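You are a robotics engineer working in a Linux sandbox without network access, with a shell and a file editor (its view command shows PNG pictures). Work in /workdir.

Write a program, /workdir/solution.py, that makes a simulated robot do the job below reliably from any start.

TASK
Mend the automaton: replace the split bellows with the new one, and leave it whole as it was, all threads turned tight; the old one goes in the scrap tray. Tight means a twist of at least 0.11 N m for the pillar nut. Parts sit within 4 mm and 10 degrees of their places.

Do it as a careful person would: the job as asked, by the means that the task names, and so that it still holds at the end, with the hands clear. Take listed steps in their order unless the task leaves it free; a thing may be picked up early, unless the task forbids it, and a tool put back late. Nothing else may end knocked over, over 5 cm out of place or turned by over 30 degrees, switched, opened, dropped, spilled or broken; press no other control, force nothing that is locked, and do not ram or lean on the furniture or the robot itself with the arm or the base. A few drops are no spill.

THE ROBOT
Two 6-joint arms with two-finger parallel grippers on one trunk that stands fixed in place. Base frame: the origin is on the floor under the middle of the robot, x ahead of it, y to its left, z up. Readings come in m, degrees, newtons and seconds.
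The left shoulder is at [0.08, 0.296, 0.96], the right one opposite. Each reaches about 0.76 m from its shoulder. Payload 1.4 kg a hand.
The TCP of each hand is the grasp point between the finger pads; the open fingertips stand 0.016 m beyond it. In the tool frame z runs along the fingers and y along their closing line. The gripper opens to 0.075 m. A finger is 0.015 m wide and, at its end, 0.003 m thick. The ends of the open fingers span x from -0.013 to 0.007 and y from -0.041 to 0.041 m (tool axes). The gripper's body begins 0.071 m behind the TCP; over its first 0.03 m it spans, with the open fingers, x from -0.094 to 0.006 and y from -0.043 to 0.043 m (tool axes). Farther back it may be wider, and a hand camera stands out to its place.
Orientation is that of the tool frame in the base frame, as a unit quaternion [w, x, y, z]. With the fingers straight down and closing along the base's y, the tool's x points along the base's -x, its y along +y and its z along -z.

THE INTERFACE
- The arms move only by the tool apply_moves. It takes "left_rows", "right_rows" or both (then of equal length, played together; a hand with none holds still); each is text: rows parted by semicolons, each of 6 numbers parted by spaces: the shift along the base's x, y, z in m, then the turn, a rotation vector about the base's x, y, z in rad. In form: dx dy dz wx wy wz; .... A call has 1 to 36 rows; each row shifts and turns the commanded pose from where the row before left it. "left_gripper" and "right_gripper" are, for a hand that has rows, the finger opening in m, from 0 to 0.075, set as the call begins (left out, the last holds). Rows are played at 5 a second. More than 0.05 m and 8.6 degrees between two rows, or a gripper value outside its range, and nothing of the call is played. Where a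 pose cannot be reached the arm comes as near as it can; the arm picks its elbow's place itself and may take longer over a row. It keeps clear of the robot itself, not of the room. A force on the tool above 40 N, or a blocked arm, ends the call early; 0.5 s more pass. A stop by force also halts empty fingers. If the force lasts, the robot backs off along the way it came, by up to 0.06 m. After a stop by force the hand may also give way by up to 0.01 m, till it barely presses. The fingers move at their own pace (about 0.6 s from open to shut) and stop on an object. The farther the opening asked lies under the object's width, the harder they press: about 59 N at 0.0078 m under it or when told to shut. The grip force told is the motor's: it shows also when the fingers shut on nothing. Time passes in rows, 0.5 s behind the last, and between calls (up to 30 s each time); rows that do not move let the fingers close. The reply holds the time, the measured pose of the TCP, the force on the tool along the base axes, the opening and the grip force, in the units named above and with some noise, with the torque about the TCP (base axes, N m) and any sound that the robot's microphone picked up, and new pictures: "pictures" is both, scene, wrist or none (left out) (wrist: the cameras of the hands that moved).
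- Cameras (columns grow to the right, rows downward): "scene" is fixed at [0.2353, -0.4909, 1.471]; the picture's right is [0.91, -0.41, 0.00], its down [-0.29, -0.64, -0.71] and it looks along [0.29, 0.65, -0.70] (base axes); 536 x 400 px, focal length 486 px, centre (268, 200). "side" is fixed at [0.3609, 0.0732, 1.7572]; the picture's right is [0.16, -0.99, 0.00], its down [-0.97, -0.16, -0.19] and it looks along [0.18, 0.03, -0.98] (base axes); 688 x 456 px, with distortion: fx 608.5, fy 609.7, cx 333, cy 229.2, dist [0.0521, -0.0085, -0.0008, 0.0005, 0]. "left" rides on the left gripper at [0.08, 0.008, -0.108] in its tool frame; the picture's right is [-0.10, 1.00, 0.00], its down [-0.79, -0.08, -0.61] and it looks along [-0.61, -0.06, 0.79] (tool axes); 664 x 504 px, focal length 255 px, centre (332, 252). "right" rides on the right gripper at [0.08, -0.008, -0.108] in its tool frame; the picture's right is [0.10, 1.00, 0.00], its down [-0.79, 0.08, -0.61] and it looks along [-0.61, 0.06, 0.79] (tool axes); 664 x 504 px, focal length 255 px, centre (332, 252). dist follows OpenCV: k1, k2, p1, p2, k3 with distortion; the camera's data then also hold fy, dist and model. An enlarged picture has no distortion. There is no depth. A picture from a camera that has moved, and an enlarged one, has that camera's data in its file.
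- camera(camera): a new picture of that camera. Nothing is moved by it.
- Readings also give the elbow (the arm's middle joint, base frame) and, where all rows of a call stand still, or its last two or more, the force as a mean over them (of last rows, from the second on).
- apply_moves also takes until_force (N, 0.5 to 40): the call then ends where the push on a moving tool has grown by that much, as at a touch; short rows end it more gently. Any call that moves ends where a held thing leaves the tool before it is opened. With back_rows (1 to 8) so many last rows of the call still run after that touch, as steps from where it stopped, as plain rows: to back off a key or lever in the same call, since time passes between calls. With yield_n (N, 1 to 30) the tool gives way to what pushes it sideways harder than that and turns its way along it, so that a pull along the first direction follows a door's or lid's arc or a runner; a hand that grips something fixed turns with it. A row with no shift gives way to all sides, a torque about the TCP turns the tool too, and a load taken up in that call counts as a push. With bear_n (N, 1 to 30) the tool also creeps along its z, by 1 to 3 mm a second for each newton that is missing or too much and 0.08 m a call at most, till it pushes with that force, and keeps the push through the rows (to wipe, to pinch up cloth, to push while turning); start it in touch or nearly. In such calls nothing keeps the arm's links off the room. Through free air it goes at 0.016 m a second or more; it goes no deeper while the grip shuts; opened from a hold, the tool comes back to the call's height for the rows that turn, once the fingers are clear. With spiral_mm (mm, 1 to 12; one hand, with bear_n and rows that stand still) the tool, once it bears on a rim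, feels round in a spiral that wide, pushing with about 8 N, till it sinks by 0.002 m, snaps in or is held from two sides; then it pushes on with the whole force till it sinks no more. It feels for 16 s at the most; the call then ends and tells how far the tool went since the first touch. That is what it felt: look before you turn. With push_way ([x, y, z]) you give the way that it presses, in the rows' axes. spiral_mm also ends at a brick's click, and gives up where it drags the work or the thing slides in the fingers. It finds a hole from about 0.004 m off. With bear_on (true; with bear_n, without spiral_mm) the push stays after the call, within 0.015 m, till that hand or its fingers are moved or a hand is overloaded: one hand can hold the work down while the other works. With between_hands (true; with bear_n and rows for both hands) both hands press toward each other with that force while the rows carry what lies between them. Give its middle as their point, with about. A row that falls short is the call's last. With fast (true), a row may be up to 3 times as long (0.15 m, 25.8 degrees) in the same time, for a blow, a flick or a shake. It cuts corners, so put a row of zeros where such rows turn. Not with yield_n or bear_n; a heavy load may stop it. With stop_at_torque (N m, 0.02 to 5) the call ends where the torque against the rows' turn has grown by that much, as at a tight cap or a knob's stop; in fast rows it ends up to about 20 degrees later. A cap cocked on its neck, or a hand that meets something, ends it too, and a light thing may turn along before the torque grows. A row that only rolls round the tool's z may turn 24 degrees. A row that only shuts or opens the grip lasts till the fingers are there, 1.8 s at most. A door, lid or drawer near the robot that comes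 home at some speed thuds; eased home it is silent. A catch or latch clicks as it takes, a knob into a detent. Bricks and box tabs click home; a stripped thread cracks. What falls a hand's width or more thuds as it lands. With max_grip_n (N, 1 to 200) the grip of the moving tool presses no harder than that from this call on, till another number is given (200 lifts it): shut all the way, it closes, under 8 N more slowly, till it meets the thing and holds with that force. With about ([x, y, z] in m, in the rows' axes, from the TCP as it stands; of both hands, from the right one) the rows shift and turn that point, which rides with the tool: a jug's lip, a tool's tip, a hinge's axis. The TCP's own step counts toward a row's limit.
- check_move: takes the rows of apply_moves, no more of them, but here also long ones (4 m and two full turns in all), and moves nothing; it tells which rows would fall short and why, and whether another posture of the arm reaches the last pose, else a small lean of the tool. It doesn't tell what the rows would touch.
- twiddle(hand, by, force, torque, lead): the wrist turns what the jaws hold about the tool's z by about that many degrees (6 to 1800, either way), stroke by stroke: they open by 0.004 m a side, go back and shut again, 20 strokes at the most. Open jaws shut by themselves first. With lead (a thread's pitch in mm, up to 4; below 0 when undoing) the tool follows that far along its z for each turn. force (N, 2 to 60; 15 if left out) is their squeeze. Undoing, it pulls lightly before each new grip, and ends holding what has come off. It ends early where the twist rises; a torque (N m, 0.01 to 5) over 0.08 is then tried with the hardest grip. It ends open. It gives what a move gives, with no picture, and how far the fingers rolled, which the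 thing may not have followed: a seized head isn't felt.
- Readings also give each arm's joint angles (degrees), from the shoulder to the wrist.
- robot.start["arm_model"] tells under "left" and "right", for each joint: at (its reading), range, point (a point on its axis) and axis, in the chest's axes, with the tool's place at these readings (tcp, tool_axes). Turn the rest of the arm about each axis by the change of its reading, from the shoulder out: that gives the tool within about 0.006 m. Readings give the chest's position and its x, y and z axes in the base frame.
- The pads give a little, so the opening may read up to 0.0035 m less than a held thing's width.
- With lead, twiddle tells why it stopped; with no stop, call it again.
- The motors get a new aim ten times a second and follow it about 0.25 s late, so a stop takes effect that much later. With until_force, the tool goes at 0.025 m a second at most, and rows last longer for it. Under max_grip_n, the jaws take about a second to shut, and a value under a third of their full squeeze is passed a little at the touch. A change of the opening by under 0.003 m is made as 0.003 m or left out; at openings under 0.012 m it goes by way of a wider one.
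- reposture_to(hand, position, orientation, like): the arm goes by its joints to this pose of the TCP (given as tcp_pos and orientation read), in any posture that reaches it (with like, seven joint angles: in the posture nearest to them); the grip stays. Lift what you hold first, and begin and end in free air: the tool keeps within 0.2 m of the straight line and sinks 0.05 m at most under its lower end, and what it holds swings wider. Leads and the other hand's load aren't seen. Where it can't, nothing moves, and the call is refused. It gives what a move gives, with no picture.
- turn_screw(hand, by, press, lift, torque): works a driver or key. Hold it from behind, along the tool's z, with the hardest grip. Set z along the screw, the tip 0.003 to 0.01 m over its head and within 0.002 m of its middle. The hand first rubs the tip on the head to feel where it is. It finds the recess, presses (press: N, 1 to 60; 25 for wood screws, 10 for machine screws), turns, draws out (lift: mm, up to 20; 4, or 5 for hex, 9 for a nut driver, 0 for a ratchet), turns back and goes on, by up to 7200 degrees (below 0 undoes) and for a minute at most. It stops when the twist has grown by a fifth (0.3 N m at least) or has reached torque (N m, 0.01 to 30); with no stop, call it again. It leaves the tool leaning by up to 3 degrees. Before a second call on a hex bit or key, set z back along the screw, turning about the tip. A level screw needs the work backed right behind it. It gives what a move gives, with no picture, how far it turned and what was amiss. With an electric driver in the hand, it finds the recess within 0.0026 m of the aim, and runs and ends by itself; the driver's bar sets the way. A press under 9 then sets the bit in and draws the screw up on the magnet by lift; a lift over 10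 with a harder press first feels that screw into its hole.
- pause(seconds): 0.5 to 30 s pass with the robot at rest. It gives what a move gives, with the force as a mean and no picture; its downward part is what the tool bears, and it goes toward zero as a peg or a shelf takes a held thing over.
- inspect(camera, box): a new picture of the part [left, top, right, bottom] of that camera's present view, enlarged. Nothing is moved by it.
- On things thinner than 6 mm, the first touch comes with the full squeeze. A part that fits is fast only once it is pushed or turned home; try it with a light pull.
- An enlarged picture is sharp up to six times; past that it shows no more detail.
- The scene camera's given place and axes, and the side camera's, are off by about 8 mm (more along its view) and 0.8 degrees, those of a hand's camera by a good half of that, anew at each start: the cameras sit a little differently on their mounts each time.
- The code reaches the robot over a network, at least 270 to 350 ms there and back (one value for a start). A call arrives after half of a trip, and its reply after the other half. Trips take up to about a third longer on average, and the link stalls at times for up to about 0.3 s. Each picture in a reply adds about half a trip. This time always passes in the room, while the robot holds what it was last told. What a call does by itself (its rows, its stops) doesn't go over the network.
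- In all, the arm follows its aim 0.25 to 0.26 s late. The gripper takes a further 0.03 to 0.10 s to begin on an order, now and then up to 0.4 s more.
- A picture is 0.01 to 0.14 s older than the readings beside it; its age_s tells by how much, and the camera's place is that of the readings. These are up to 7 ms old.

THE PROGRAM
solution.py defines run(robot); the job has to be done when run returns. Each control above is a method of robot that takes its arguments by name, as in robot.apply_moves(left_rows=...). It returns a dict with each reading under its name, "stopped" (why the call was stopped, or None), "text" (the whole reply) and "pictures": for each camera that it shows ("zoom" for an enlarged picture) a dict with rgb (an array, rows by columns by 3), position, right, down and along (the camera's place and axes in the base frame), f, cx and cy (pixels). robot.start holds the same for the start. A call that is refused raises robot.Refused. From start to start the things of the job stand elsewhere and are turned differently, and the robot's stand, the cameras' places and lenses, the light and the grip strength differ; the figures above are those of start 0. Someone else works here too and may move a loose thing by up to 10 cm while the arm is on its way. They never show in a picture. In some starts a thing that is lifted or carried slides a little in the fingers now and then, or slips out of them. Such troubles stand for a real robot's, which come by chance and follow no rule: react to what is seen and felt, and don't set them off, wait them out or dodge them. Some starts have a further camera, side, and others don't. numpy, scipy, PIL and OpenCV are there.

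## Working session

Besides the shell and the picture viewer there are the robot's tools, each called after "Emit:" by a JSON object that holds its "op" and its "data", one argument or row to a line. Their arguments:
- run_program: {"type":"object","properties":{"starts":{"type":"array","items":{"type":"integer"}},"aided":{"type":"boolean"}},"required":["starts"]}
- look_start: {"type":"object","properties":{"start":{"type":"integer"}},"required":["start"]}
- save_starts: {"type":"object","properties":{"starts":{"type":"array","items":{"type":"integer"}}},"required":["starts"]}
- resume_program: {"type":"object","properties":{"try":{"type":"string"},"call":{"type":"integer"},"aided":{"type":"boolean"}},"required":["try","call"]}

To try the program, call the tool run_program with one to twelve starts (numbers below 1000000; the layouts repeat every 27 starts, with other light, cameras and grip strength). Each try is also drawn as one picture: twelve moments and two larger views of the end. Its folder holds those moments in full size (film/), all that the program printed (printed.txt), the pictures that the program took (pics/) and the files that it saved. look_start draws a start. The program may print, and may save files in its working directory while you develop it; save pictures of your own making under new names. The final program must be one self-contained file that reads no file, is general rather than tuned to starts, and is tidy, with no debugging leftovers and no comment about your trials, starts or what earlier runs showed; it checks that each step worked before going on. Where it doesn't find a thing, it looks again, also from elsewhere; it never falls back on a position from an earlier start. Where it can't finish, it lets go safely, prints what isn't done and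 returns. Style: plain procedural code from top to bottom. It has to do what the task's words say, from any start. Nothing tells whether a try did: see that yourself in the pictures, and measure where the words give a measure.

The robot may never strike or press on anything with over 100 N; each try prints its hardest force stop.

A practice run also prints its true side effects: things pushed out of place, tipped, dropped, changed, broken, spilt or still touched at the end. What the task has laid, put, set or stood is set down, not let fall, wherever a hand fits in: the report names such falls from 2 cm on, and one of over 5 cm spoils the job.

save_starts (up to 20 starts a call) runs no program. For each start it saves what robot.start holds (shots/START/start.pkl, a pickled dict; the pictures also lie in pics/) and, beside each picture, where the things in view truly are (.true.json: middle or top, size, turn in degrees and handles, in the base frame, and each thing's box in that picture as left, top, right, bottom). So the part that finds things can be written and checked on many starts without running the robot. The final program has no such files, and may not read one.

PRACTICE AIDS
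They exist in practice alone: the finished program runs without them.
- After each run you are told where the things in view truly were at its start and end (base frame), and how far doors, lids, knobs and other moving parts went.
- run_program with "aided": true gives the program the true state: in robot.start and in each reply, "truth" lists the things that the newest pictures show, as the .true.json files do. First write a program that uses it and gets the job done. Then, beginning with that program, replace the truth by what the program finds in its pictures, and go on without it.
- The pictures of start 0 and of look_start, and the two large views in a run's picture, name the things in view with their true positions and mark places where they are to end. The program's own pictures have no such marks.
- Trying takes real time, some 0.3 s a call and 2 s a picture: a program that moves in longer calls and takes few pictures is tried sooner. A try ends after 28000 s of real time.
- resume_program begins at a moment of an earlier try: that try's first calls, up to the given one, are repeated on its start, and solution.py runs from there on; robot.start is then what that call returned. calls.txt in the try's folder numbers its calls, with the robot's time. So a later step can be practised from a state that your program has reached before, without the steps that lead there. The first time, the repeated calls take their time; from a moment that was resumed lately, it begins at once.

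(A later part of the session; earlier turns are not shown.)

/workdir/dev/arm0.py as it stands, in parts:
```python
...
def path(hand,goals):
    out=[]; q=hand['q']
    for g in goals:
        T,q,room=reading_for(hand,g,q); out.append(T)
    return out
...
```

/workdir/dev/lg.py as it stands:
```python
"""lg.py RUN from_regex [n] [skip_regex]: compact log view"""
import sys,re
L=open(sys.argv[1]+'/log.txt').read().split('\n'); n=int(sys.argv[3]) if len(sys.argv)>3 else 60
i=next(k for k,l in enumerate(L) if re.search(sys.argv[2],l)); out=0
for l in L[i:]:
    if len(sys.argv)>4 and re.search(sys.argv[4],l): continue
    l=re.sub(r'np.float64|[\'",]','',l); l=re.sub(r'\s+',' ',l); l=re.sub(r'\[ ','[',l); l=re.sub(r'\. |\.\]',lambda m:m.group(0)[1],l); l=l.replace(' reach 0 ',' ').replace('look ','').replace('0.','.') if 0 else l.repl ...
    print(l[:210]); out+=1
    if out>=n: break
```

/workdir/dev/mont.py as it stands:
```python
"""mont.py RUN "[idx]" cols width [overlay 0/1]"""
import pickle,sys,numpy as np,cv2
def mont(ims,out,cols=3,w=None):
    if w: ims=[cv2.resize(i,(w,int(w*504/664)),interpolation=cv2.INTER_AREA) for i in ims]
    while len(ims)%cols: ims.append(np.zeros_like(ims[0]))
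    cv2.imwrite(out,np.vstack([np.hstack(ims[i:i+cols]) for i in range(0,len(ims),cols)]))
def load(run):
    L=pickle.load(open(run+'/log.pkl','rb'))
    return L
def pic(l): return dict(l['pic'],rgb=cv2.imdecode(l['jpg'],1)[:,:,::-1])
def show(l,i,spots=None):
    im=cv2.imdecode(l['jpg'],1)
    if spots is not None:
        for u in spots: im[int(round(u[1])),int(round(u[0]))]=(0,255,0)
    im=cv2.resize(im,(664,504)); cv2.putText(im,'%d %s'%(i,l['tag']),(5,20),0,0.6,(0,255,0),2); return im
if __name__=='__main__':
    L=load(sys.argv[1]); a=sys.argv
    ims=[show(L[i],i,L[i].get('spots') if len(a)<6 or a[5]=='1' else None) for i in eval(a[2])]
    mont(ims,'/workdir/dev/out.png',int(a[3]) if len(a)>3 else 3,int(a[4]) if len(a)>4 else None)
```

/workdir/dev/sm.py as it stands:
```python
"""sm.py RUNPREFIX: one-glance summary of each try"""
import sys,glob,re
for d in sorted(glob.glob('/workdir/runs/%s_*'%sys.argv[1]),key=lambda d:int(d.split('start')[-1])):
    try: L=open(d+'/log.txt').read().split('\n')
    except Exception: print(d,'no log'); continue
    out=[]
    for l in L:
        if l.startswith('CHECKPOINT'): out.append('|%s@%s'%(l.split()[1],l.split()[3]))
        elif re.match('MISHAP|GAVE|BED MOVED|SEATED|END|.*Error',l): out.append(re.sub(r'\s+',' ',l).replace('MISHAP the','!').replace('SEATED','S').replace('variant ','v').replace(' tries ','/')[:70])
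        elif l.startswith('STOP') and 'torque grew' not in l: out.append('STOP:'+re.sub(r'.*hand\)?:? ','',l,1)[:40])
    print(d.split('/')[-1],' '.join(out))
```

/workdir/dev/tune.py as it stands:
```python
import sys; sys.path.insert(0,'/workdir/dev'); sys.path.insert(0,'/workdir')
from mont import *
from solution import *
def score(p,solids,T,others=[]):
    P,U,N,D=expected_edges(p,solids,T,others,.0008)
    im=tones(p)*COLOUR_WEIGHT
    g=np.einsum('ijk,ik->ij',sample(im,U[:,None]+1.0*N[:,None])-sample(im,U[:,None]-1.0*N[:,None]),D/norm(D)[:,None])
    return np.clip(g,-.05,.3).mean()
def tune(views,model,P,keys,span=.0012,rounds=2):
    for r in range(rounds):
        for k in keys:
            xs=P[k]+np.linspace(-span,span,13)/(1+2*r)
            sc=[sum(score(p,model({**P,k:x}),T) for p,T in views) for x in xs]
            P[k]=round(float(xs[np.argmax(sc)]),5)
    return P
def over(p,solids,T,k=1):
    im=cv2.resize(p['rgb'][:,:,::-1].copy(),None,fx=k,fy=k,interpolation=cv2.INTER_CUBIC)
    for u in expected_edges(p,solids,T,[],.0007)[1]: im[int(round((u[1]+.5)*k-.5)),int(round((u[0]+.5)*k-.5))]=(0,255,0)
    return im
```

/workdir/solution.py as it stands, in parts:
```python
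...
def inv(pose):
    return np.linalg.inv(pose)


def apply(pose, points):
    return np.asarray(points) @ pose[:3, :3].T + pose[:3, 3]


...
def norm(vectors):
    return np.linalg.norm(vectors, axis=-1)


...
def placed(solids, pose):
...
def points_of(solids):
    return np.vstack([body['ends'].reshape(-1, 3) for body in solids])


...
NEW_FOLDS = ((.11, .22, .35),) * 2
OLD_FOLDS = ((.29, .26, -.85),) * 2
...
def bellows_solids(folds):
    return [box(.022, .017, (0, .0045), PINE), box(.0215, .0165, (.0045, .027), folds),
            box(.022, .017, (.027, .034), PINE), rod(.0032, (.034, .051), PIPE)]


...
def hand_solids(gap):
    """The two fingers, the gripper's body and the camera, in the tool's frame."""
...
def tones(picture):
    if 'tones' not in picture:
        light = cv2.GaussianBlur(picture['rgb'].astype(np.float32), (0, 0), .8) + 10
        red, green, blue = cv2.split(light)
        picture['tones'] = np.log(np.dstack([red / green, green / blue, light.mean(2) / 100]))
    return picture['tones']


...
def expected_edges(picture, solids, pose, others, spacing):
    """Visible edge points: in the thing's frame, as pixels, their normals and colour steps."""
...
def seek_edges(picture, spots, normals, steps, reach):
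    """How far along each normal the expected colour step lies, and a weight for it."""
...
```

Emit:
{"op": "run_program", "data": {
  "starts": [0,2,3,5,7,9,12,16],
  "aided": true
}}

```text
start 0: the program ran to its end; ended at 1876 s after 1036 calls; force stops 0; side effects: none; picture: runs/015_start0/film.png
truly, at the start (base frame, m): great wheel middle [0.538, 0.17, 0.772], turned -90.0 degrees; song pinion middle [0.519, 0.138, 0.774], turned -90.0 degrees; new bellows middle [0.635, 0.173, 0.765], turned 129.0 degrees; top plate middle [0.53, 0.14, 0.809], turned -90.0 degrees; pillar nut middle [0.53, 0.202, 0.811], turned -90.0 degrees; pillar nut middle [0.53, 0.078, 0.811], turned -90.0 degrees; clockwork finch middle [0.531, 0.152, 0.837], turned -90.0 degrees; split bellows middle [0.53, 0.104, 0.789], turned -90.0 degrees; scrap top [0.476, -0.131, 0.744], turned -54.0 degrees; scrap tray middle [0.476, -0.131, 0.751], turned -54.0 degrees; movement bed middle [0.53, 0.14, 0.779], turned -90.0 degrees; finch rest middle [0.554, 0.423, 0.749], turned -87.0 degrees
truly, at the end (base frame, m): great wheel middle [0.538, 0.169, 0.772], turned -90.0 degrees; song pinion middle [0.518, 0.138, 0.774], turned -90.0 degrees; new bellows middle [0.529, 0.103, 0.789], turned 90.0 degrees; top plate middle [0.529, 0.138, 0.809], turned -91.0 degrees; pillar nut middle [0.53, 0.201, 0.811], turned -114.0 degrees; pillar nut middle [0.467, 0.006, 0.747], turned 82.0 degrees; clockwork finch middle [0.531, 0.15, 0.837], turned -90.0 degrees; split bellows middle [0.482, -0.129, 0.769], turned -99.0 degrees; scrap top [0.476, -0.131, 0.744], turned -54.0 degrees; scrap tray middle [0.476, -0.131, 0.751], turned -54.0 degrees; finch rest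 middle [0.554, 0.423, 0.749], turned -87.0 degrees; movement bed middle [0.529, 0.139, 0.779], turned -90.0 degrees
Trying again: the bed is not where it was.
Trying again: the bed is not where it was.
Trying again: the bed is not where it was.
Trying again: the bed is not where it was.
Trying again: the bed is not where it was.
Trying again: the plate won't go into its place.
Trying again: the plate won't go into its place.
Trying again: the hand can't reach a place for the right nut.
Trying again: the right nut has moved in the fingers.
Trying again: the right nut has moved in the fingers.
Trying again: the right nut has moved in the fingers.
Trying again: the right nut has moved in the fingers.
Stopped: the right nut has moved in the fingers. Not done: screw on the right nut.

start 2: the program ran to its end; ended at 1077 s after 648 calls; force stops 0; side effects: none; picture: runs/015_start2/film.png
truly, at the start (base frame, m): great wheel middle [0.438, 0.07, 0.772], turned -90.0 degrees; song pinion middle [0.419, 0.039, 0.774], turned -90.0 degrees; new bellows middle [0.495, 0.216, 0.765], turned 3.0 degrees; top plate middle [0.43, 0.04, 0.809], turned -90.0 degrees; pillar nut middle [0.43, 0.102, 0.811], turned -90.0 degrees; pillar nut middle [0.43, -0.022, 0.811], turned -90.0 degrees; clockwork finch middle [0.431, 0.052, 0.837], turned -90.0 degrees; split bellows middle [0.43, 0.004, 0.789], turned -90.0 degrees; scrap top [0.422, -0.25, 0.744], turned -74.0 degrees; finch rest middle [0.412, 0.282, 0.749], turned -106.0 degrees; movement bed middle [0.43, 0.04, 0.779], turned -90.0 degrees; scrap tray middle [0.422, -0.25, 0.751], turned -74.0 degrees; automaton leaflet middle [0.663, -0.004, 0.873], turned -95.0 degrees
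truly, at the end (base frame, m): great wheel middle [0.437, 0.07, 0.772], turned -89.0 degrees; song pinion middle [0.418, 0.038, 0.774], turned -89.0 degrees; new bellows middle [0.43, 0.004, 0.789], turned -89.0 degrees; top plate middle [0.309, 0.023, 0.749], turned -89.0 degrees; pillar nut middle [0.378, 0.188, 0.747], turned 166.0 degrees; pillar nut middle [0.356, -0.096, 0.747], turned 89.0 degrees; clockwork finch middle [0.31, 0.035, 0.777], turned -89.0 degrees; split bellows middle [0.425, -0.249, 0.769], turned -119.0 degrees; scrap top [0.422, -0.25, 0.744], turned -74.0 degrees; finch rest middle [0.412, 0.282, 0.749], turned -106.0 degrees; scrap tray middle [0.422, -0.25, 0.751], turned -74.0 degrees; movement bed middle [0.429, 0.039, 0.779], turned -89.0 degrees
Trying again: the plate has moved in the fingers.
Trying again: the plate has moved in the fingers.
Trying again: the plate has moved in the fingers.
Trying again: the plate has moved in the fingers.
Trying again: the plate has moved in the fingers.
Stopped: the plate has moved in the fingers. Not done: put back the top plate; screw on the left nut; screw on the right nut.

start 3: the program ran to its end; ended at 1374 s after 751 calls; force stops 0; side effects: none; picture: runs/015_start3/film.png
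truly, at the start (base frame, m): great wheel middle [0.438, 0.17, 0.772], turned -90.0 degrees; song pinion middle [0.419, 0.138, 0.774], turned -90.0 degrees; new bellows middle [0.567, 0.299, 0.765], turned 65.0 degrees; top plate middle [0.43, 0.14, 0.809], turned -90.0 degrees; pillar nut middle [0.43, 0.202, 0.811], turned -90.0 degrees; pillar nut middle [0.43, 0.078, 0.811], turned -90.0 degrees; clockwork finch middle [0.431, 0.152, 0.837], turned -90.0 degrees; split bellows middle [0.43, 0.104, 0.789], turned -90.0 degrees; scrap top [0.355, -0.166, 0.744], turned -65.0 degrees; scrap tray middle [0.355, -0.166, 0.751], turned -65.0 degrees; finch rest middle [0.329, 0.31, 0.749], turned -92.0 degrees; movement bed middle [0.43, 0.14, 0.779], turned -90.0 degrees
truly, at the end (base frame, m): great wheel middle [0.432, 0.172, 0.772], turned -88.0 degrees; song pinion middle [0.414, 0.14, 0.774], turned -88.0 degrees; new bellows middle [0.425, 0.106, 0.789], turned 92.0 degrees; top plate middle [0.424, 0.141, 0.809], turned -88.0 degrees; pillar nut middle [0.422, 0.204, 0.811], turned 133.0 degrees; pillar nut middle [0.427, 0.08, 0.811], turned 43.0 degrees; clockwork finch middle [0.425, 0.153, 0.837], turned -87.0 degrees; split bellows middle [0.357, -0.165, 0.769], turned -109.0 degrees; scrap top [0.355, -0.166, 0.744], turned -65.0 degrees; finch rest middle [0.329, 0.31, 0.749], turned -92.0 degrees; scrap tray middle [0.355, -0.166, 0.751], turned -65.0 degrees; movement bed middle [0.424, 0.142, 0.779], turned -88.0 degrees
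Trying again: the left nut is stuck.
Trying again: the bed is not where it was.

start 5: the program ran to its end; ended at 1113 s after 624 calls; force stops 0; side effects: none; picture: runs/015_start5/film.png
truly, at the start (base frame, m): great wheel middle [0.488, 0.12, 0.772], turned -90.0 degrees; song pinion middle [0.469, 0.088, 0.774], turned -90.0 degrees; new bellows middle [0.361, 0.256, 0.765], turned 106.0 degrees; top plate middle [0.48, 0.09, 0.809], turned -90.0 degrees; pillar nut middle [0.48, 0.152, 0.811], turned -90.0 degrees; pillar nut middle [0.48, 0.028, 0.811], turned -90.0 degrees; clockwork finch middle [0.481, 0.102, 0.837], turned -90.0 degrees; split bellows middle [0.48, 0.054, 0.789], turned -90.0 degrees; scrap top [0.492, -0.16, 0.744], turned -101.0 degrees; finch rest middle [0.504, 0.279, 0.749], turned -125.0 degrees; scrap tray middle [0.492, -0.16, 0.751], turned -101.0 degrees; movement bed middle [0.48, 0.09, 0.779], turned -90.0 degrees
truly, at the end (base frame, m): great wheel middle [0.488, 0.12, 0.772], turned -90.0 degrees; song pinion middle [0.469, 0.088, 0.774], turned -90.0 degrees; new bellows middle [0.481, 0.055, 0.789], turned 90.0 degrees; top plate middle [0.35, 0.04, 0.749], turned -89.0 degrees; pillar nut middle [0.371, 0.159, 0.747], turned 81.0 degrees; pillar nut middle [0.452, -0.06, 0.747], turned 68.0 degrees; clockwork finch middle [0.351, 0.052, 0.777], turned -89.0 degrees; split bellows middle [0.495, -0.157, 0.769], turned -116.0 degrees; scrap top [0.492, -0.16, 0.744], turned -101.0 degrees; finch rest middle [0.504, 0.279, 0.749], turned -125.0 degrees; scrap tray middle [0.492, -0.16, 0.751], turned -101.0 degrees; movement bed middle [0.48, 0.09, 0.779], turned -90.0 degrees
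Trying again: the right arm was stopped on its way.
Trying again: the plate has moved in the fingers.
Trying again: the plate has moved in the fingers.
Trying again: the plate has moved in the fingers.
Trying again: the plate has slipped out of the fingers.
Trying again: the plate has moved in the fingers.
Stopped: the plate has moved in the fingers. Not done: put back the top plate; screw on the left nut; screw on the right nut.

start 7: the program ran to its end; ended at 1752 s after 988 calls; force stops 0; side effects: none; picture: runs/015_start7/film.png
truly, at the start (base frame, m): great wheel middle [0.538, 0.12, 0.772], turned -90.0 degrees; song pinion middle [0.519, 0.088, 0.774], turned -90.0 degrees; new bellows middle [0.592, 0.312, 0.765], turned -82.0 degrees; top plate middle [0.53, 0.09, 0.809], turned -90.0 degrees; pillar nut middle [0.53, 0.152, 0.811], turned -90.0 degrees; pillar nut middle [0.53, 0.028, 0.811], turned -90.0 degrees; clockwork finch middle [0.531, 0.102, 0.837], turned -90.0 degrees; split bellows middle [0.53, 0.054, 0.789], turned -90.0 degrees; scrap top [0.44, -0.134, 0.744], turned -113.0 degrees; scrap tray middle [0.44, -0.134, 0.751], turned -113.0 degrees; movement bed middle [0.53, 0.09, 0.779], turned -90.0 degrees; finch rest middle [0.511, 0.305, 0.749], turned -105.0 degrees
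truly, at the end (base frame, m): great wheel middle [0.537, 0.119, 0.772], turned -91.0 degrees; song pinion middle [0.517, 0.088, 0.774], turned -91.0 degrees; new bellows middle [0.528, 0.053, 0.789], turned -91.0 degrees; top plate middle [0.528, 0.089, 0.809], turned -91.0 degrees; pillar nut middle [0.529, 0.151, 0.811], turned 11.0 degrees; pillar nut middle [0.388, -0.02, 0.747], turned -154.0 degrees; clockwork finch middle [0.529, 0.101, 0.837], turned -91.0 degrees; split bellows middle [0.445, -0.131, 0.769], turned -97.0 degrees; scrap top [0.44, -0.134, 0.744], turned -113.0 degrees; finch rest middle [0.511, 0.305, 0.749], turned -105.0 degrees; scrap tray middle [0.44, -0.134, 0.751], turned -113.0 degrees; movement bed middle [0.528, 0.089, 0.779], turned -91.0 degrees
Trying again: the plate won't go into its place.
Trying again: the plate won't go into its place.
Trying again: there is no room for the plate.
Trying again: the hand can't reach a place for the right nut.
Trying again: the hand can't reach a place for the right nut.
Trying again: the hand can't reach a place for the right nut.
Trying again: the hand can't reach a place for the right nut.
Trying again: the hand can't reach a place for the right nut.
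Stopped: the hand can't reach a place for the right nut. Not done: screw on the right nut.

start 9: the program ran to its end; ended at 1774 s after 1030 calls; force stops 0; side effects: none; picture: runs/015_start9/film.png
truly, at the start (base frame, m): great wheel middle [0.538, 0.07, 0.772], turned -90.0 degrees; song pinion middle [0.519, 0.038, 0.774], turned -90.0 degrees; new bellows middle [0.573, 0.282, 0.765], turned -100.0 degrees; top plate middle [0.53, 0.04, 0.809], turned -90.0 degrees; pillar nut middle [0.53, 0.102, 0.811], turned -90.0 degrees; pillar nut middle [0.53, -0.022, 0.811], turned -90.0 degrees; clockwork finch middle [0.531, 0.052, 0.837], turned -90.0 degrees; split bellows middle [0.53, 0.004, 0.789], turned -90.0 degrees; scrap top [0.431, -0.142, 0.744], turned -78.0 degrees; finch rest middle [0.422, 0.129, 0.749], turned -96.0 degrees; scrap tray middle [0.431, -0.142, 0.751], turned -78.0 degrees; movement bed middle [0.53, 0.04, 0.779], turned -90.0 degrees
truly, at the end (base frame, m): great wheel middle [0.536, 0.069, 0.772], turned -90.0 degrees; song pinion middle [0.517, 0.038, 0.774], turned -90.0 degrees; new bellows middle [0.528, 0.003, 0.789], turned -90.0 degrees; top plate middle [0.528, 0.038, 0.809], turned -90.0 degrees; pillar nut middle [0.528, 0.101, 0.811], turned 51.0 degrees; pillar nut middle [0.408, -0.029, 0.747], turned 126.0 degrees; clockwork finch middle [0.529, 0.05, 0.837], turned -90.0 degrees; split bellows middle [0.438, -0.142, 0.769], turned -93.0 degrees; scrap top [0.431, -0.142, 0.744], turned -78.0 degrees; scrap tray middle [0.431, -0.142, 0.751], turned -78.0 degrees; finch rest middle [0.422, 0.129, 0.749], turned -96.0 degrees; movement bed middle [0.528, 0.039, 0.779], turned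 -90.0 degrees
Trying again: the right nut can't be turned.
Trying again: the left arm was stopped on its way.
Trying again: the left arm was stopped on its way.
Trying again: the hand can't reach a place for the new bellows.
Trying again: the hand can't reach a place for the new bellows.
Trying again: the new bellows has moved in the fingers.
Trying again: the left arm was stopped on its way.
Trying again: the left arm was stopped on its way.
Trying again: the hand can't reach a place for the right nut.
Trying again: the hand can't reach a place for the right nut.
Trying again: the hand can't reach a place for the right nut.
Trying again: the hand can't reach a place for the right nut.
Trying again: the hand can't reach a place for the right nut.
Stopped: the hand can't reach a place for the right nut. Not done: screw on the right nut.

start 12: the program ran to its end; ended at 734 s after 372 calls; force stops 0; side effects: none; picture: runs/015_start12/film.png
truly, at the start (base frame, m): great wheel middle [0.538, 0.12, 0.772], turned -90.0 degrees; song pinion middle [0.519, 0.088, 0.774], turned -90.0 degrees; new bellows middle [0.668, 0.172, 0.765], turned -118.0 degrees; top plate middle [0.53, 0.09, 0.809], turned -90.0 degrees; pillar nut middle [0.53, 0.152, 0.811], turned -90.0 degrees; pillar nut middle [0.53, 0.028, 0.811], turned -90.0 degrees; clockwork finch middle [0.531, 0.102, 0.837], turned -90.0 degrees; split bellows middle [0.53, 0.054, 0.789], turned -90.0 degrees; scrap top [0.576, -0.166, 0.744], turned -64.0 degrees; movement bed middle [0.53, 0.09, 0.779], turned -90.0 degrees; finch rest middle [0.558, 0.326, 0.749], turned -74.0 degrees; scrap tray middle [0.576, -0.166, 0.751], turned -64.0 degrees
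truly, at the end (base frame, m): great wheel middle [0.535, 0.119, 0.772], turned -90.0 degrees; song pinion middle [0.516, 0.088, 0.774], turned -90.0 degrees; new bellows middle [0.668, 0.172, 0.765], turned -118.0 degrees; top plate middle [0.527, 0.09, 0.809], turned -90.0 degrees; pillar nut middle [0.502, 0.239, 0.747], turned 77.0 degrees; pillar nut middle [0.527, 0.027, 0.816], turned 3.0 degrees; clockwork finch middle [0.528, 0.102, 0.837], turned -90.0 degrees; split bellows middle [0.527, 0.054, 0.789], turned -90.0 degrees; scrap top [0.576, -0.166, 0.744], turned -64.0 degrees; finch rest middle [0.558, 0.326, 0.749], turned -74.0 degrees; scrap tray middle [0.576, -0.166, 0.751], turned -64.0 degrees; movement bed middle [0.527, 0.089, 0.779], turned -90.0 degrees
Trying again: the bed is not where it was.
Trying again: the bed is not where it was.
Trying again: the bed is not where it was.
Trying again: the bed is not where it was.
Trying again: the bed is not where it was.
Stopped: the bed is not where it was. Not done: take off the right nut; lift off the top plate; put the split bellows in the tray; put in the new bellows; put back the top plate; screw on the left nut; screw on the right nut.

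start 16: the program ran to its end; ended at 1134 s after 609 calls; force stops 0; side effects: sb case was pushed out of place; sb plate is still touched; picture: runs/015_start16/film.png
truly, at the start (base frame, m): great wheel middle [0.488, 0.07, 0.772], turned -90.0 degrees; song pinion middle [0.469, 0.038, 0.774], turned -90.0 degrees; new bellows middle [0.554, 0.184, 0.765], turned 12.0 degrees; top plate middle [0.48, 0.04, 0.809], turned -90.0 degrees; pillar nut middle [0.48, 0.102, 0.811], turned -90.0 degrees; pillar nut middle [0.48, -0.022, 0.811], turned -90.0 degrees; clockwork finch middle [0.481, 0.052, 0.837], turned -90.0 degrees; split bellows middle [0.48, 0.004, 0.789], turned -90.0 degrees; scrap top [0.374, -0.266, 0.744], turned -129.0 degrees; scrap tray middle [0.374, -0.266, 0.751], turned -129.0 degrees; movement bed middle [0.48, 0.04, 0.779], turned -90.0 degrees; finch rest middle [0.472, 0.285, 0.749], turned -117.0 degrees
truly, at the end (base frame, m): great wheel middle [0.439, 0.08, 0.772], turned -128.0 degrees; song pinion middle [0.404, 0.067, 0.774], turned -128.0 degrees; new bellows middle [0.392, 0.033, 0.789], turned -128.0 degrees; top plate middle [0.265, 0.339, 0.969], turned -179.0 degrees; pillar nut middle [0.41, 0.172, 0.747], turned 75.0 degrees; pillar nut middle [0.412, -0.092, 0.747], turned 91.0 degrees; clockwork finch middle [0.273, 0.337, 0.998], turned -179.0 degrees; split bellows middle [0.376, -0.267, 0.769], turned -113.0 degrees; scrap top [0.374, -0.266, 0.744], turned -129.0 degrees; scrap tray middle [0.374, -0.266, 0.751], turned -129.0 degrees; finch rest middle [0.472, 0.285, 0.749], turned -117.0 degrees; movement bed middle [0.414, 0.062, 0.779], turned -128.0 degrees
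Trying again: the plate has moved in the fingers.
Trying again: the hand can't reach a place for the plate.
Trying again: the plate has moved in the fingers.
Trying again: the hand can't reach a place for the plate.
Trying again: the plate has slipped out of the fingers.
Stopped: the plate won't go into its place. Not done: put back the top plate; screw on the left nut; screw on the right nut.
While letting go: the hand can't reach a place for the plate.
```

```bash
cd /workdir && python3 dev/sm.py 015 | sed 's/the bed is not where it was/bed?/g; s/has moved in the fingers/moved/g; s/hand can.t reach a place for the/noplace/g; s/bed is not where it was/bed?/g' | cut -c1-700; grep -h SPIRAL runs/015_*/log.txt | cut -c1-420 | head -4
```

```text
015_start0 |0@33 ! bed? ! bed? ! bed? ! bed? |1@237 |2@333 |3@366 ! bed? |4@437 STOP:it sank and bears again, or is held from S new bellows v1/1 |5@489 STOP:it sank and bears again, or is held from ! plate won't go into its place ! plate won't go into its place STOP:it sank and bears again, or is held from S plate v1/1 |6@670 S left nut v1/0 |7@802 ! noplace right nut ! right nut moved ! right nut moved ! right nut moved ! right nut moved ! right nut moved GAVE UP the right nut moved END wall 2574
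015_start2 |0@33 |1@137 |2@243 |3@278 |4@323 S new bellows v0/0 |5@369 ! plate moved ! plate moved ! plate moved ! plate moved ! plate moved ! plate moved GAVE UP the plate moved END wall 1460
015_start3 |0@33 ! left nut is stuck |1@160 |2@264 |3@303 |4@343 S new bellows v0/4 |5@405 S plate v0/0 |6@469 ! bed? S left nut v0/0 |7@618 S right nut v0/0 END wall 2115
015_start5 |0@50 |1@152 |2@253 |3@290 STOP:out of reach, approached as far as the a ! right arm was stopped on its way |4@345 S new bellows v1/0 |5@390 ! plate moved ! plate moved ! plate moved STOP:the held thing left the tool; the comman ! plate has slipped out of the fingers ! plate moved ! plate moved GAVE UP the plate moved END wall 1499
015_start7 |0@32 |1@140 |2@300 |3@332 |4@379 STOP:it sank and bears again, or is held from S new bellows v1/1 |5@436 ! plate won't go into its place ! plate won't go into its place !re is no room for the plate STOP:out of reach, approached as far as the a STOP:it sank and bears again, or is held from S plate v1/1 |6@634 S left nut v1/0 |7@776 ! noplace right nut ! noplace right nut ! noplace right nut ! noplace right nut ! noplace right nut ! noplace right nut GAVE UP the noplace right nut END wall 2636
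015_start9 |0@32 |1@133 STOP:the held thing left the tool; the comman ! right nut can't be turned |2@307 STOP:out of reach, approached as far as the a ! left arm was stopped on its way STOP:out of reach, approached as far as the a ! left arm was stopped on its way |3@351 |4@403 ! noplace new bellows ! noplace new bellows ! new bellows moved STOP:out of reach, approached as far as the a ! left arm was stopped on its way STOP:out of reach, approached as far as the a ! left arm was stopped on its way S new bellows v0/6 |5@605 S plate v0/4 |6@681 S left nut v0/2 |7@819 ! noplace right nut ! noplace right nut ! noplace right nut ! noplace right nut ! noplace right nut ! noplace right nut GAVE UP 
015_start12 |0@32 |1@139 ! bed? ! bed? ! bed? ! bed? ! bed? ! bed? GAVE UP bed? END wall 1086
015_start16 |0@32 |1@135 |2@237 |3@272 |4@318 S new bellows v1/0 |5@368 ! plate moved ! noplace plate ! plate moved ! noplace plate STOP:the held thing left the tool; the comman ! plate has slipped out of the fingers ! plate won't go into its place GAVE UP the plate won't go into its place END wall 1617
SPIRAL stopped in row 3 (left hand): it sank and bears again, or is held from two sides; the commanded pose is now the measured one ['time_s: 973.7', 'left_tcp_pos: [0.5309, 0.1025, 0.8142]'] ['chest axes: [[1.0, 0.0, 0.0], [0.0, 1.0, 0.0], [0.0, 0.0, 1.0]]', 'stopped in row 3 (left hand): it sank and bears again, or is held from two sides; the commanded pose is now the measured one']
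SPIRAL None ['time_s: 1065.6', 'left_tcp_pos: [0.5272, 0.165, 0.8251]'] ['chest position: [-0.0, -0.0002, 0.9599]', 'chest axes: [[1.0, 0.0, 0.0001], [0.0, 1.0, 0.0], [-0.0001, 0.0, 1.0]]']
SPIRAL stopped in row 3 (left hand): it sank and bears again, or is held from two sides; the commanded pose is now the measured one ['time_s: 1083.2', 'left_tcp_pos: [0.527, 0.1684, 0.8111]'] ['chest axes: [[1.0, 0.0, 0.0], [0.0, 1.0, 0.0], [0.0, 0.0, 1.0]]', 'stopped in row 3 (left hand): it sank and bears again, or is held from two sides; the commanded pose is now the measured one']
SPIRAL None ['time_s: 1136.2', 'left_tcp_pos: [0.5301, 0.1681, 0.8284]'] ['chest position: [-0.0, -0.0002, 0.9599]', 'chest axes: [[1.0, 0.0, 0.0001], [0.0, 1.0, 0.0], [-0.0001, 0.0, 1.0]]']/workdir/dev/sm.py:10: DeprecationWarning: 'count' is passed as positional argument
  elif l.startswith('STOP') and 'torque grew' not in l: out.append('STOP:'+re.sub(r'.*hand\)?:? ','',l,1)[:40])
```

```bash
cd /workdir && python3 dev/lg.py runs/015_start2 "put_in plate" 24 "^ sink|^ lift" | cut -c1-170;  python3 dev/lg.py runs/015_start12 "lay_aside right" 34 "^ sink|^ lift|go height" | cut -c1-150
```

```text
===== put_in plate 698.7
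HOLD plate yaw -93 tilt 0
 go height 0.095
 #88 l bed q 0.88 reach 0.012 [-1 -0.4 -0.8 -0 -0.3 0.1]
 #89 l plate q 0.98 reach 0.012 [0.3 0.2 0.8 1 -0.3 0.2]
 #90 l plate q 0.98 reach 0.005 [1.2 2 -1 0.6 -0.2 0.2]
 #91 l plate q 0.99 reach 0.005 [-0.1 0.3 -0.5 0.1 -0.7 0.1]
 round t 719.9 pinch [-117.5 -27.2 9.6] yaw -90 lag [-0.7 1.4 -2.6] F [2.2 -3.8 -1.2] Tz 0.06 gap 0.0617 thing [-119.5 -17.1 -0.4 -0 -0 0.3] 
 closed t 727.7 pinch [-118.7 -26.6 5.6] yaw -90 lag [-0.3 1.5 -10.5] F [-0.7 2.0 4.9] Tz 0.03 gap 0.0452 thing [-119.5 -17.1 -0.4 -0 -0 0.3] 
 #92 l plate q 0.99 reach 0.002 [-0.1 -0.6 -0.4 0.1 -0.4 -0 ]
 TR [(top plate [0.31 0.019 0.781] -89.0 1) (movement [0.429 0.039 0.779] -89.0 0)]
 go height 0.065
 #93 l bed q 0.98 reach 0.012 [-3.9 -0.4 -0.5 -0.2 -1.7 -0.2]
 #94 l plate q 0.98 reach 0.002 [-0.1 -0.1 -0.6 -0.5 -0.4 0 ]
 TR [(top plate [0.427 0.039 0.858] -90.0 1) (movement [0.429 0.039 0.779] -89.0 0)]
MISHAP the plate has moved in the fingers
 TR [(top plate [0.427 0.039 0.858] -90.0 1) (movement [0.429 0.039 0.779] -89.0 0)]
===== put_in plate 741.3
 #95 l bed q 0.98 reach 0.012 [-2.2 -0.2 0 0.1 -1.1 -0.1]
 #96 l plate q 0.97 reach 0.002 [-0.3 0.1 0 -0.1 -0.2 0.3]
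 TR [(top plate [0.428 0.038 0.889] -90.0 1) (movement [0.429 0.039 0.779] -89.0 0)]
 go height 0.035
 #97 l bed q 0.96 reach 0.012 [3.1 1.3 0.5 -0.4 0.6 0 ]
 #98 l plate q 0.98 reach 0.002 [0.1 -0 -0.2 -0.1 0.2 -0.2]
===== lay_aside right nut 292.3
PLAN ((-11.0) 25 (-78.84296920808387) (11.157030791916124))
 #38 l bed q 0.77 reach 0.012 [0.6 2.1 -0.7 -0.4 0.3 -1.1]
 #39 l bed q 0.79 reach 0.005 [0.8 -0.3 -0.5 -0 0.1 -0.6]
 #40 l bed q 0.87 reach 0.005 [-1.4 -1.1 -0.3 0.2 -0.1 -0.5]
 #41 l bed q 0.93 reach 0.012 [0 -0.6 -0.1 0.1 -0.1 -0.8]
 #42 l bed q 0.92 reach 0.005 [0.2 0.6 -0.3 -0.4 -0.1 -0.6]
 #43 l bed q 0.00 reach 0.005 [0.2 -1 -1.1 0.9 -0.3 -0.3]
 #44 l bed q 0.00 reach 0.015 [0.4 -1.2 -1.2 1 -0.1 -0.3]
MISHAP the bed is not where it was
 TR [(pillar nu [0.502 0.239 0.747] 77.0 0) (pillar nu [0.529 0.028 0.811] -89.0 0) (movement [0.528 0.09 0.779] -89.0 0)]
===== lay_aside right nut 322.6
 #45 l bed q 0.89 reach 0.012 [1.4 0.3 -0.5 0.3 0 -0.2]
PLAN ((-11.0) 25 (-78.84296920808387) (11.157030791916124))
 #46 l bed q 0.78 reach 0.012 [0.5 0.7 -0.2 -0.1 -0 -0.2]
 #47 l bed q 0.82 reach 0.005 [0.2 -1.3 0.7 -0 -0 -0.2]
 #48 l bed q 0.87 reach 0.005 [-0.9 0.8 0.1 -0 -0.1 -0.2]
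 #49 l bed q 0.90 reach 0.012 [-0.6 -0.4 -0 0.2 -0 -0.3]
 #50 l bed q 0.92 reach 0.005 [0.6 0.1 0 -0.2 -0.1 -0.2]
 #51 l bed q 0.97 reach 0.005 [0 -0.1 -0.8 -0 0.3 -0 ]
 round t 356.2 pinch [0.1 -61.9 76.6] yaw -79 lag [2.9 0.2 0.6] F [4.5 -2.8 0.9] Tz 0.02 gap 0.0325 thing [0 -62 64.3 -0 0 -0 ] 
 #52 l bed q 0.79 reach 0.005 [-0.4 0.7 0.3 0.1 -0 -0 ]
 #53 l bed q 0.97 reach 0.005 [0.3 -0.8 -0.1 0.2 -0.1 -0.2]
 #54 l bed q 0.99 reach 0.005 [0.1 -1.4 -0.4 0.5 0.1 -0.2]
 #55 l right nut q 0.00 reach 0.003 [0 0 0 0 0 0]
 rise 0.00 (thought 0.00)
 TR [(pillar nu [0.502 0.239 0.747] 77.0 0) (pillar nu [0.529 0.028 0.811] -90.0 0) (movement [0.528 0.09 0.779] -89.0 0)]
 #56 l bed q 0.00 reach 0.005 [1 -0.8 0.1 0.6 -0.2 0.4]
 #57 l bed q 0.00 reach 0.015 [0.9 -0.7 0.2 0.5 -0.4 0.4]
MISHAP the bed is not where it was
 TR [(pillar nu [0.502 0.239 0.747] 77.0 0) (pillar nu [0.528 0.027 0.814] -12.0 0) (movement [0.528 0.089 0.779] -90.0 0)]
===== lay_aside right nut 438.3
 #58 l bed q 0.89 reach 0.012 [2.2 2 0.2 -0.1 -0.2 0.6]
PLAN ((-11.000000000000002) 30 (-88.84299231128821) (21.157007688711793))
```

```bash
cd /workdir && sed -i "s/re.sub(r'.\*hand\\\\)?:? ','',l,1)/re.sub(r'.*hand\\\\)?:? ','',l)/" dev/sm.py && python3 - <<'E'
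import sys; sys.path.insert(0,'dev')
from mont import *
L=load('runs/015_start12'); ims=[show(L[i],i,L[i].get('spots')) for i in (43,54,55)]
L=load('runs/015_start0'); idx=[i for i,l in enumerate(L) if l.get('thing')=='bed' and l['quality']<.7]; print([(i,round(L[i]['quality'],2)) for i in idx])
ims+=[show(L[i],i,L[i].get('spots')) for i in (idx[1],idx[4],idx[-2])]
mont(ims,'dev/out.png',3,560)
E
```

```text
[(13, np.float64(0.66)), (26, np.float64(0.68)), (27, np.float64(0.69)), (28, np.float64(0.67)), (29, np.float64(0.66)), (30, np.float64(0.7)), (41, np.float64(0.67)), (42, np.float64(0.68)), (49, np.float64(0.67)), (50, np.float64(0.69)), (59, np.float64(0.67)), (60, np.float64(0.66)), (61, np.float64(0.67)), (62, np.float64(0.68)), (63, np.float64(0.7)), (64, np.float64(0.68)), (65, np.float64(0.7)), (112, np.float64(0.66)), (118, np.float64(0.68)), (119, np.float64(0.68)), (120, np.float64(0.69)), (121, np.float64(0.68)), (124, np.float64(0.66)), (125, np.float64(0.68)), (135, 0), (226, np.float64(0.69))]
```

View /workdir/dev/out.png

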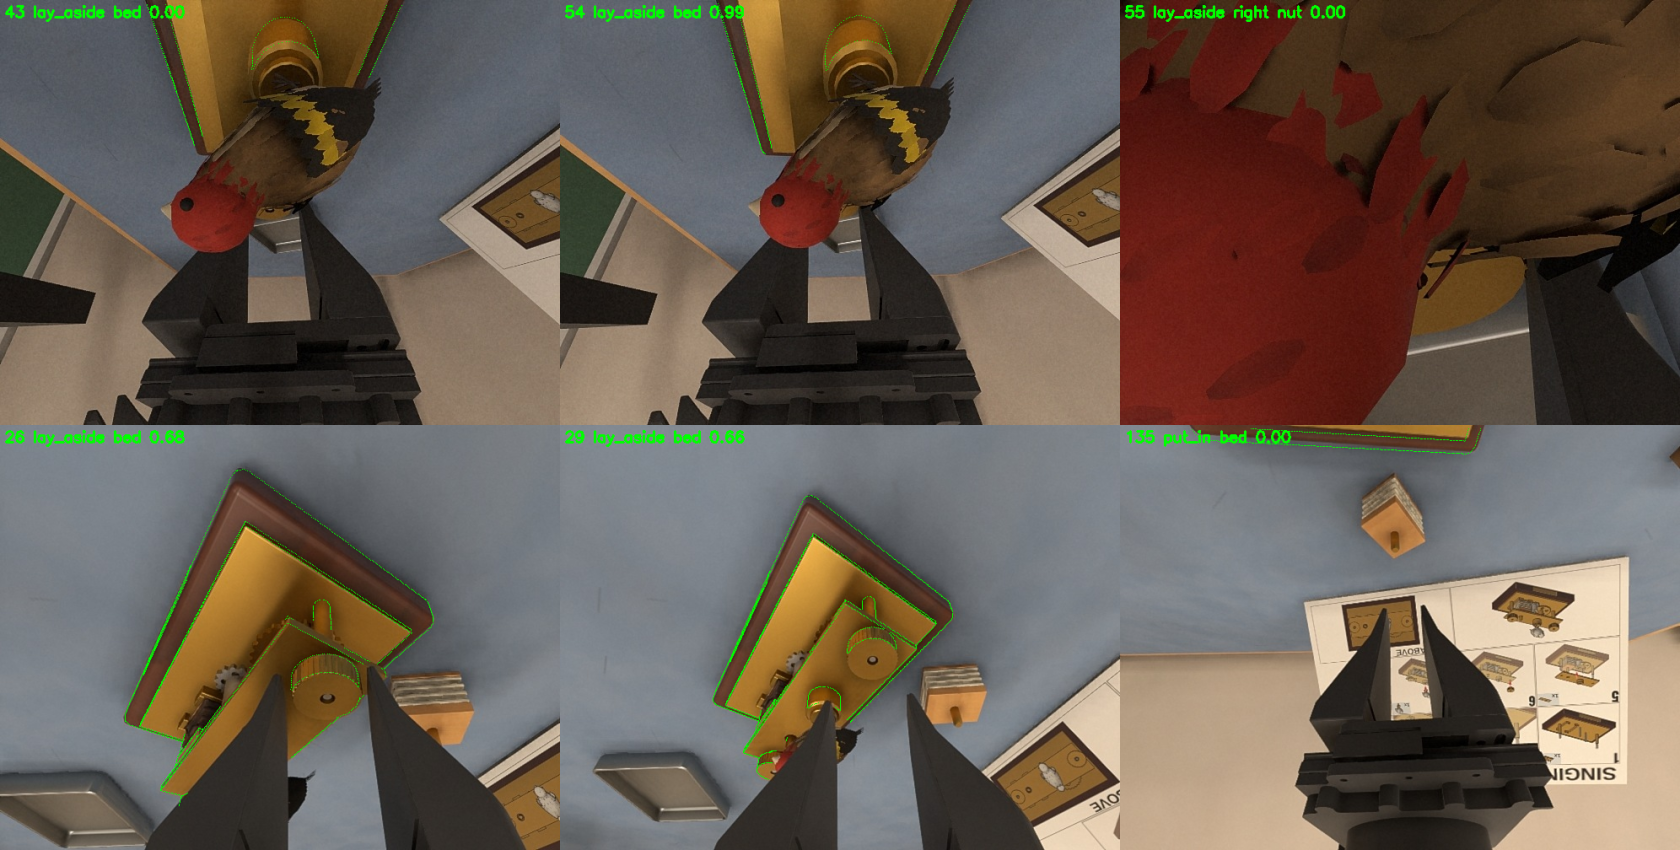

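```bash
cd /workdir && cat > dev/refit.py <<'E'
"""helpers to redo logged fits offline"""
import sys; sys.path.insert(0,'/workdir/dev')
from tune import *
import solution
solution.say=lambda *a: None
MAKE={'bed':bed_solids,'plate':plate_solids,'finch':finch_solids,'left nut':nut_solids,'right nut':nut_solids,'tray':tray_solids,'old bellows':lambda:bellows_solids(OLD_FOLDS),'new bellows':lambda:bellows_solids(NEW_FOLDS)}
def scene(l):
    T=l['things']; n=l['thing']
    def rides(a): return a==n or (a in T and T[a][1] is not None and rides(T[a][1]))
    view=l['true']@inv(l['mount'])
    S=[b for a in T if rides(a) for b in placed(MAKE[a](),inv(T[n][0])@T[a][0])]
    O=[b for a in T if not rides(a) for b in placed(MAKE[a](),inv(view)@T[a][0])]+placed(hand_solids(l['gap']),l['mount'])
    ext=points_of([b for b in S if b['fitted']]); return S,O,norm(np.ptp(ext,axis=0))/100
def marks(l,i):
    p=pic(l); S,O,sp=scene(l); P,U,N,D=expected_edges(p,S,l['pose'],O,sp)
    scale=p['f']/np.median(apply(l['pose'],P)[:,2]); off,w=seek_edges(p,U,N,D,int(max(3,.4*max(sp,.001)*scale)))
    im=cv2.resize(p['rgb'][:,:,::-1].copy(),None,fx=1.5,fy=1.5)
    for u,o,ww in zip(U,off,w): cv2.circle(im,(int(u[0]*1.5),int(u[1]*1.5)),1,(0,0,255) if ww==0 else (0,255,0) if abs(o)<max(1.05,.0005*scale) else (255,0,255),-1)
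    return im
E
python3 - <<'E'
import sys; sys.path.insert(0,'dev')
from refit import *
L=load('runs/015_start0')
mont([marks(L[i],i)[50:600,100:850] for i in (26,120)],'dev/out.png',2)
l=L[26]; p=pic(l); t=tones(p)
for n,(x,y) in dict(table=(100,150),table2=(450,100),wood_side=(330,90),wood_top=(400,160),wood_left=(200,200),brass=(260,180)).items(): print(n,t[y-2:y+3,x-2:x+3].mean((0,1)))
E
```

```text
table [-0.04 -0.04  0.34]
table2 [-0.03 -0.04  0.11]
wood_side [ 0.25  0.03 -0.57]
wood_top [ 0.43  0.27 -0.36]
wood_left [-0.05 -0.05  0.09]
brass [0.3  0.73 0.19]
```

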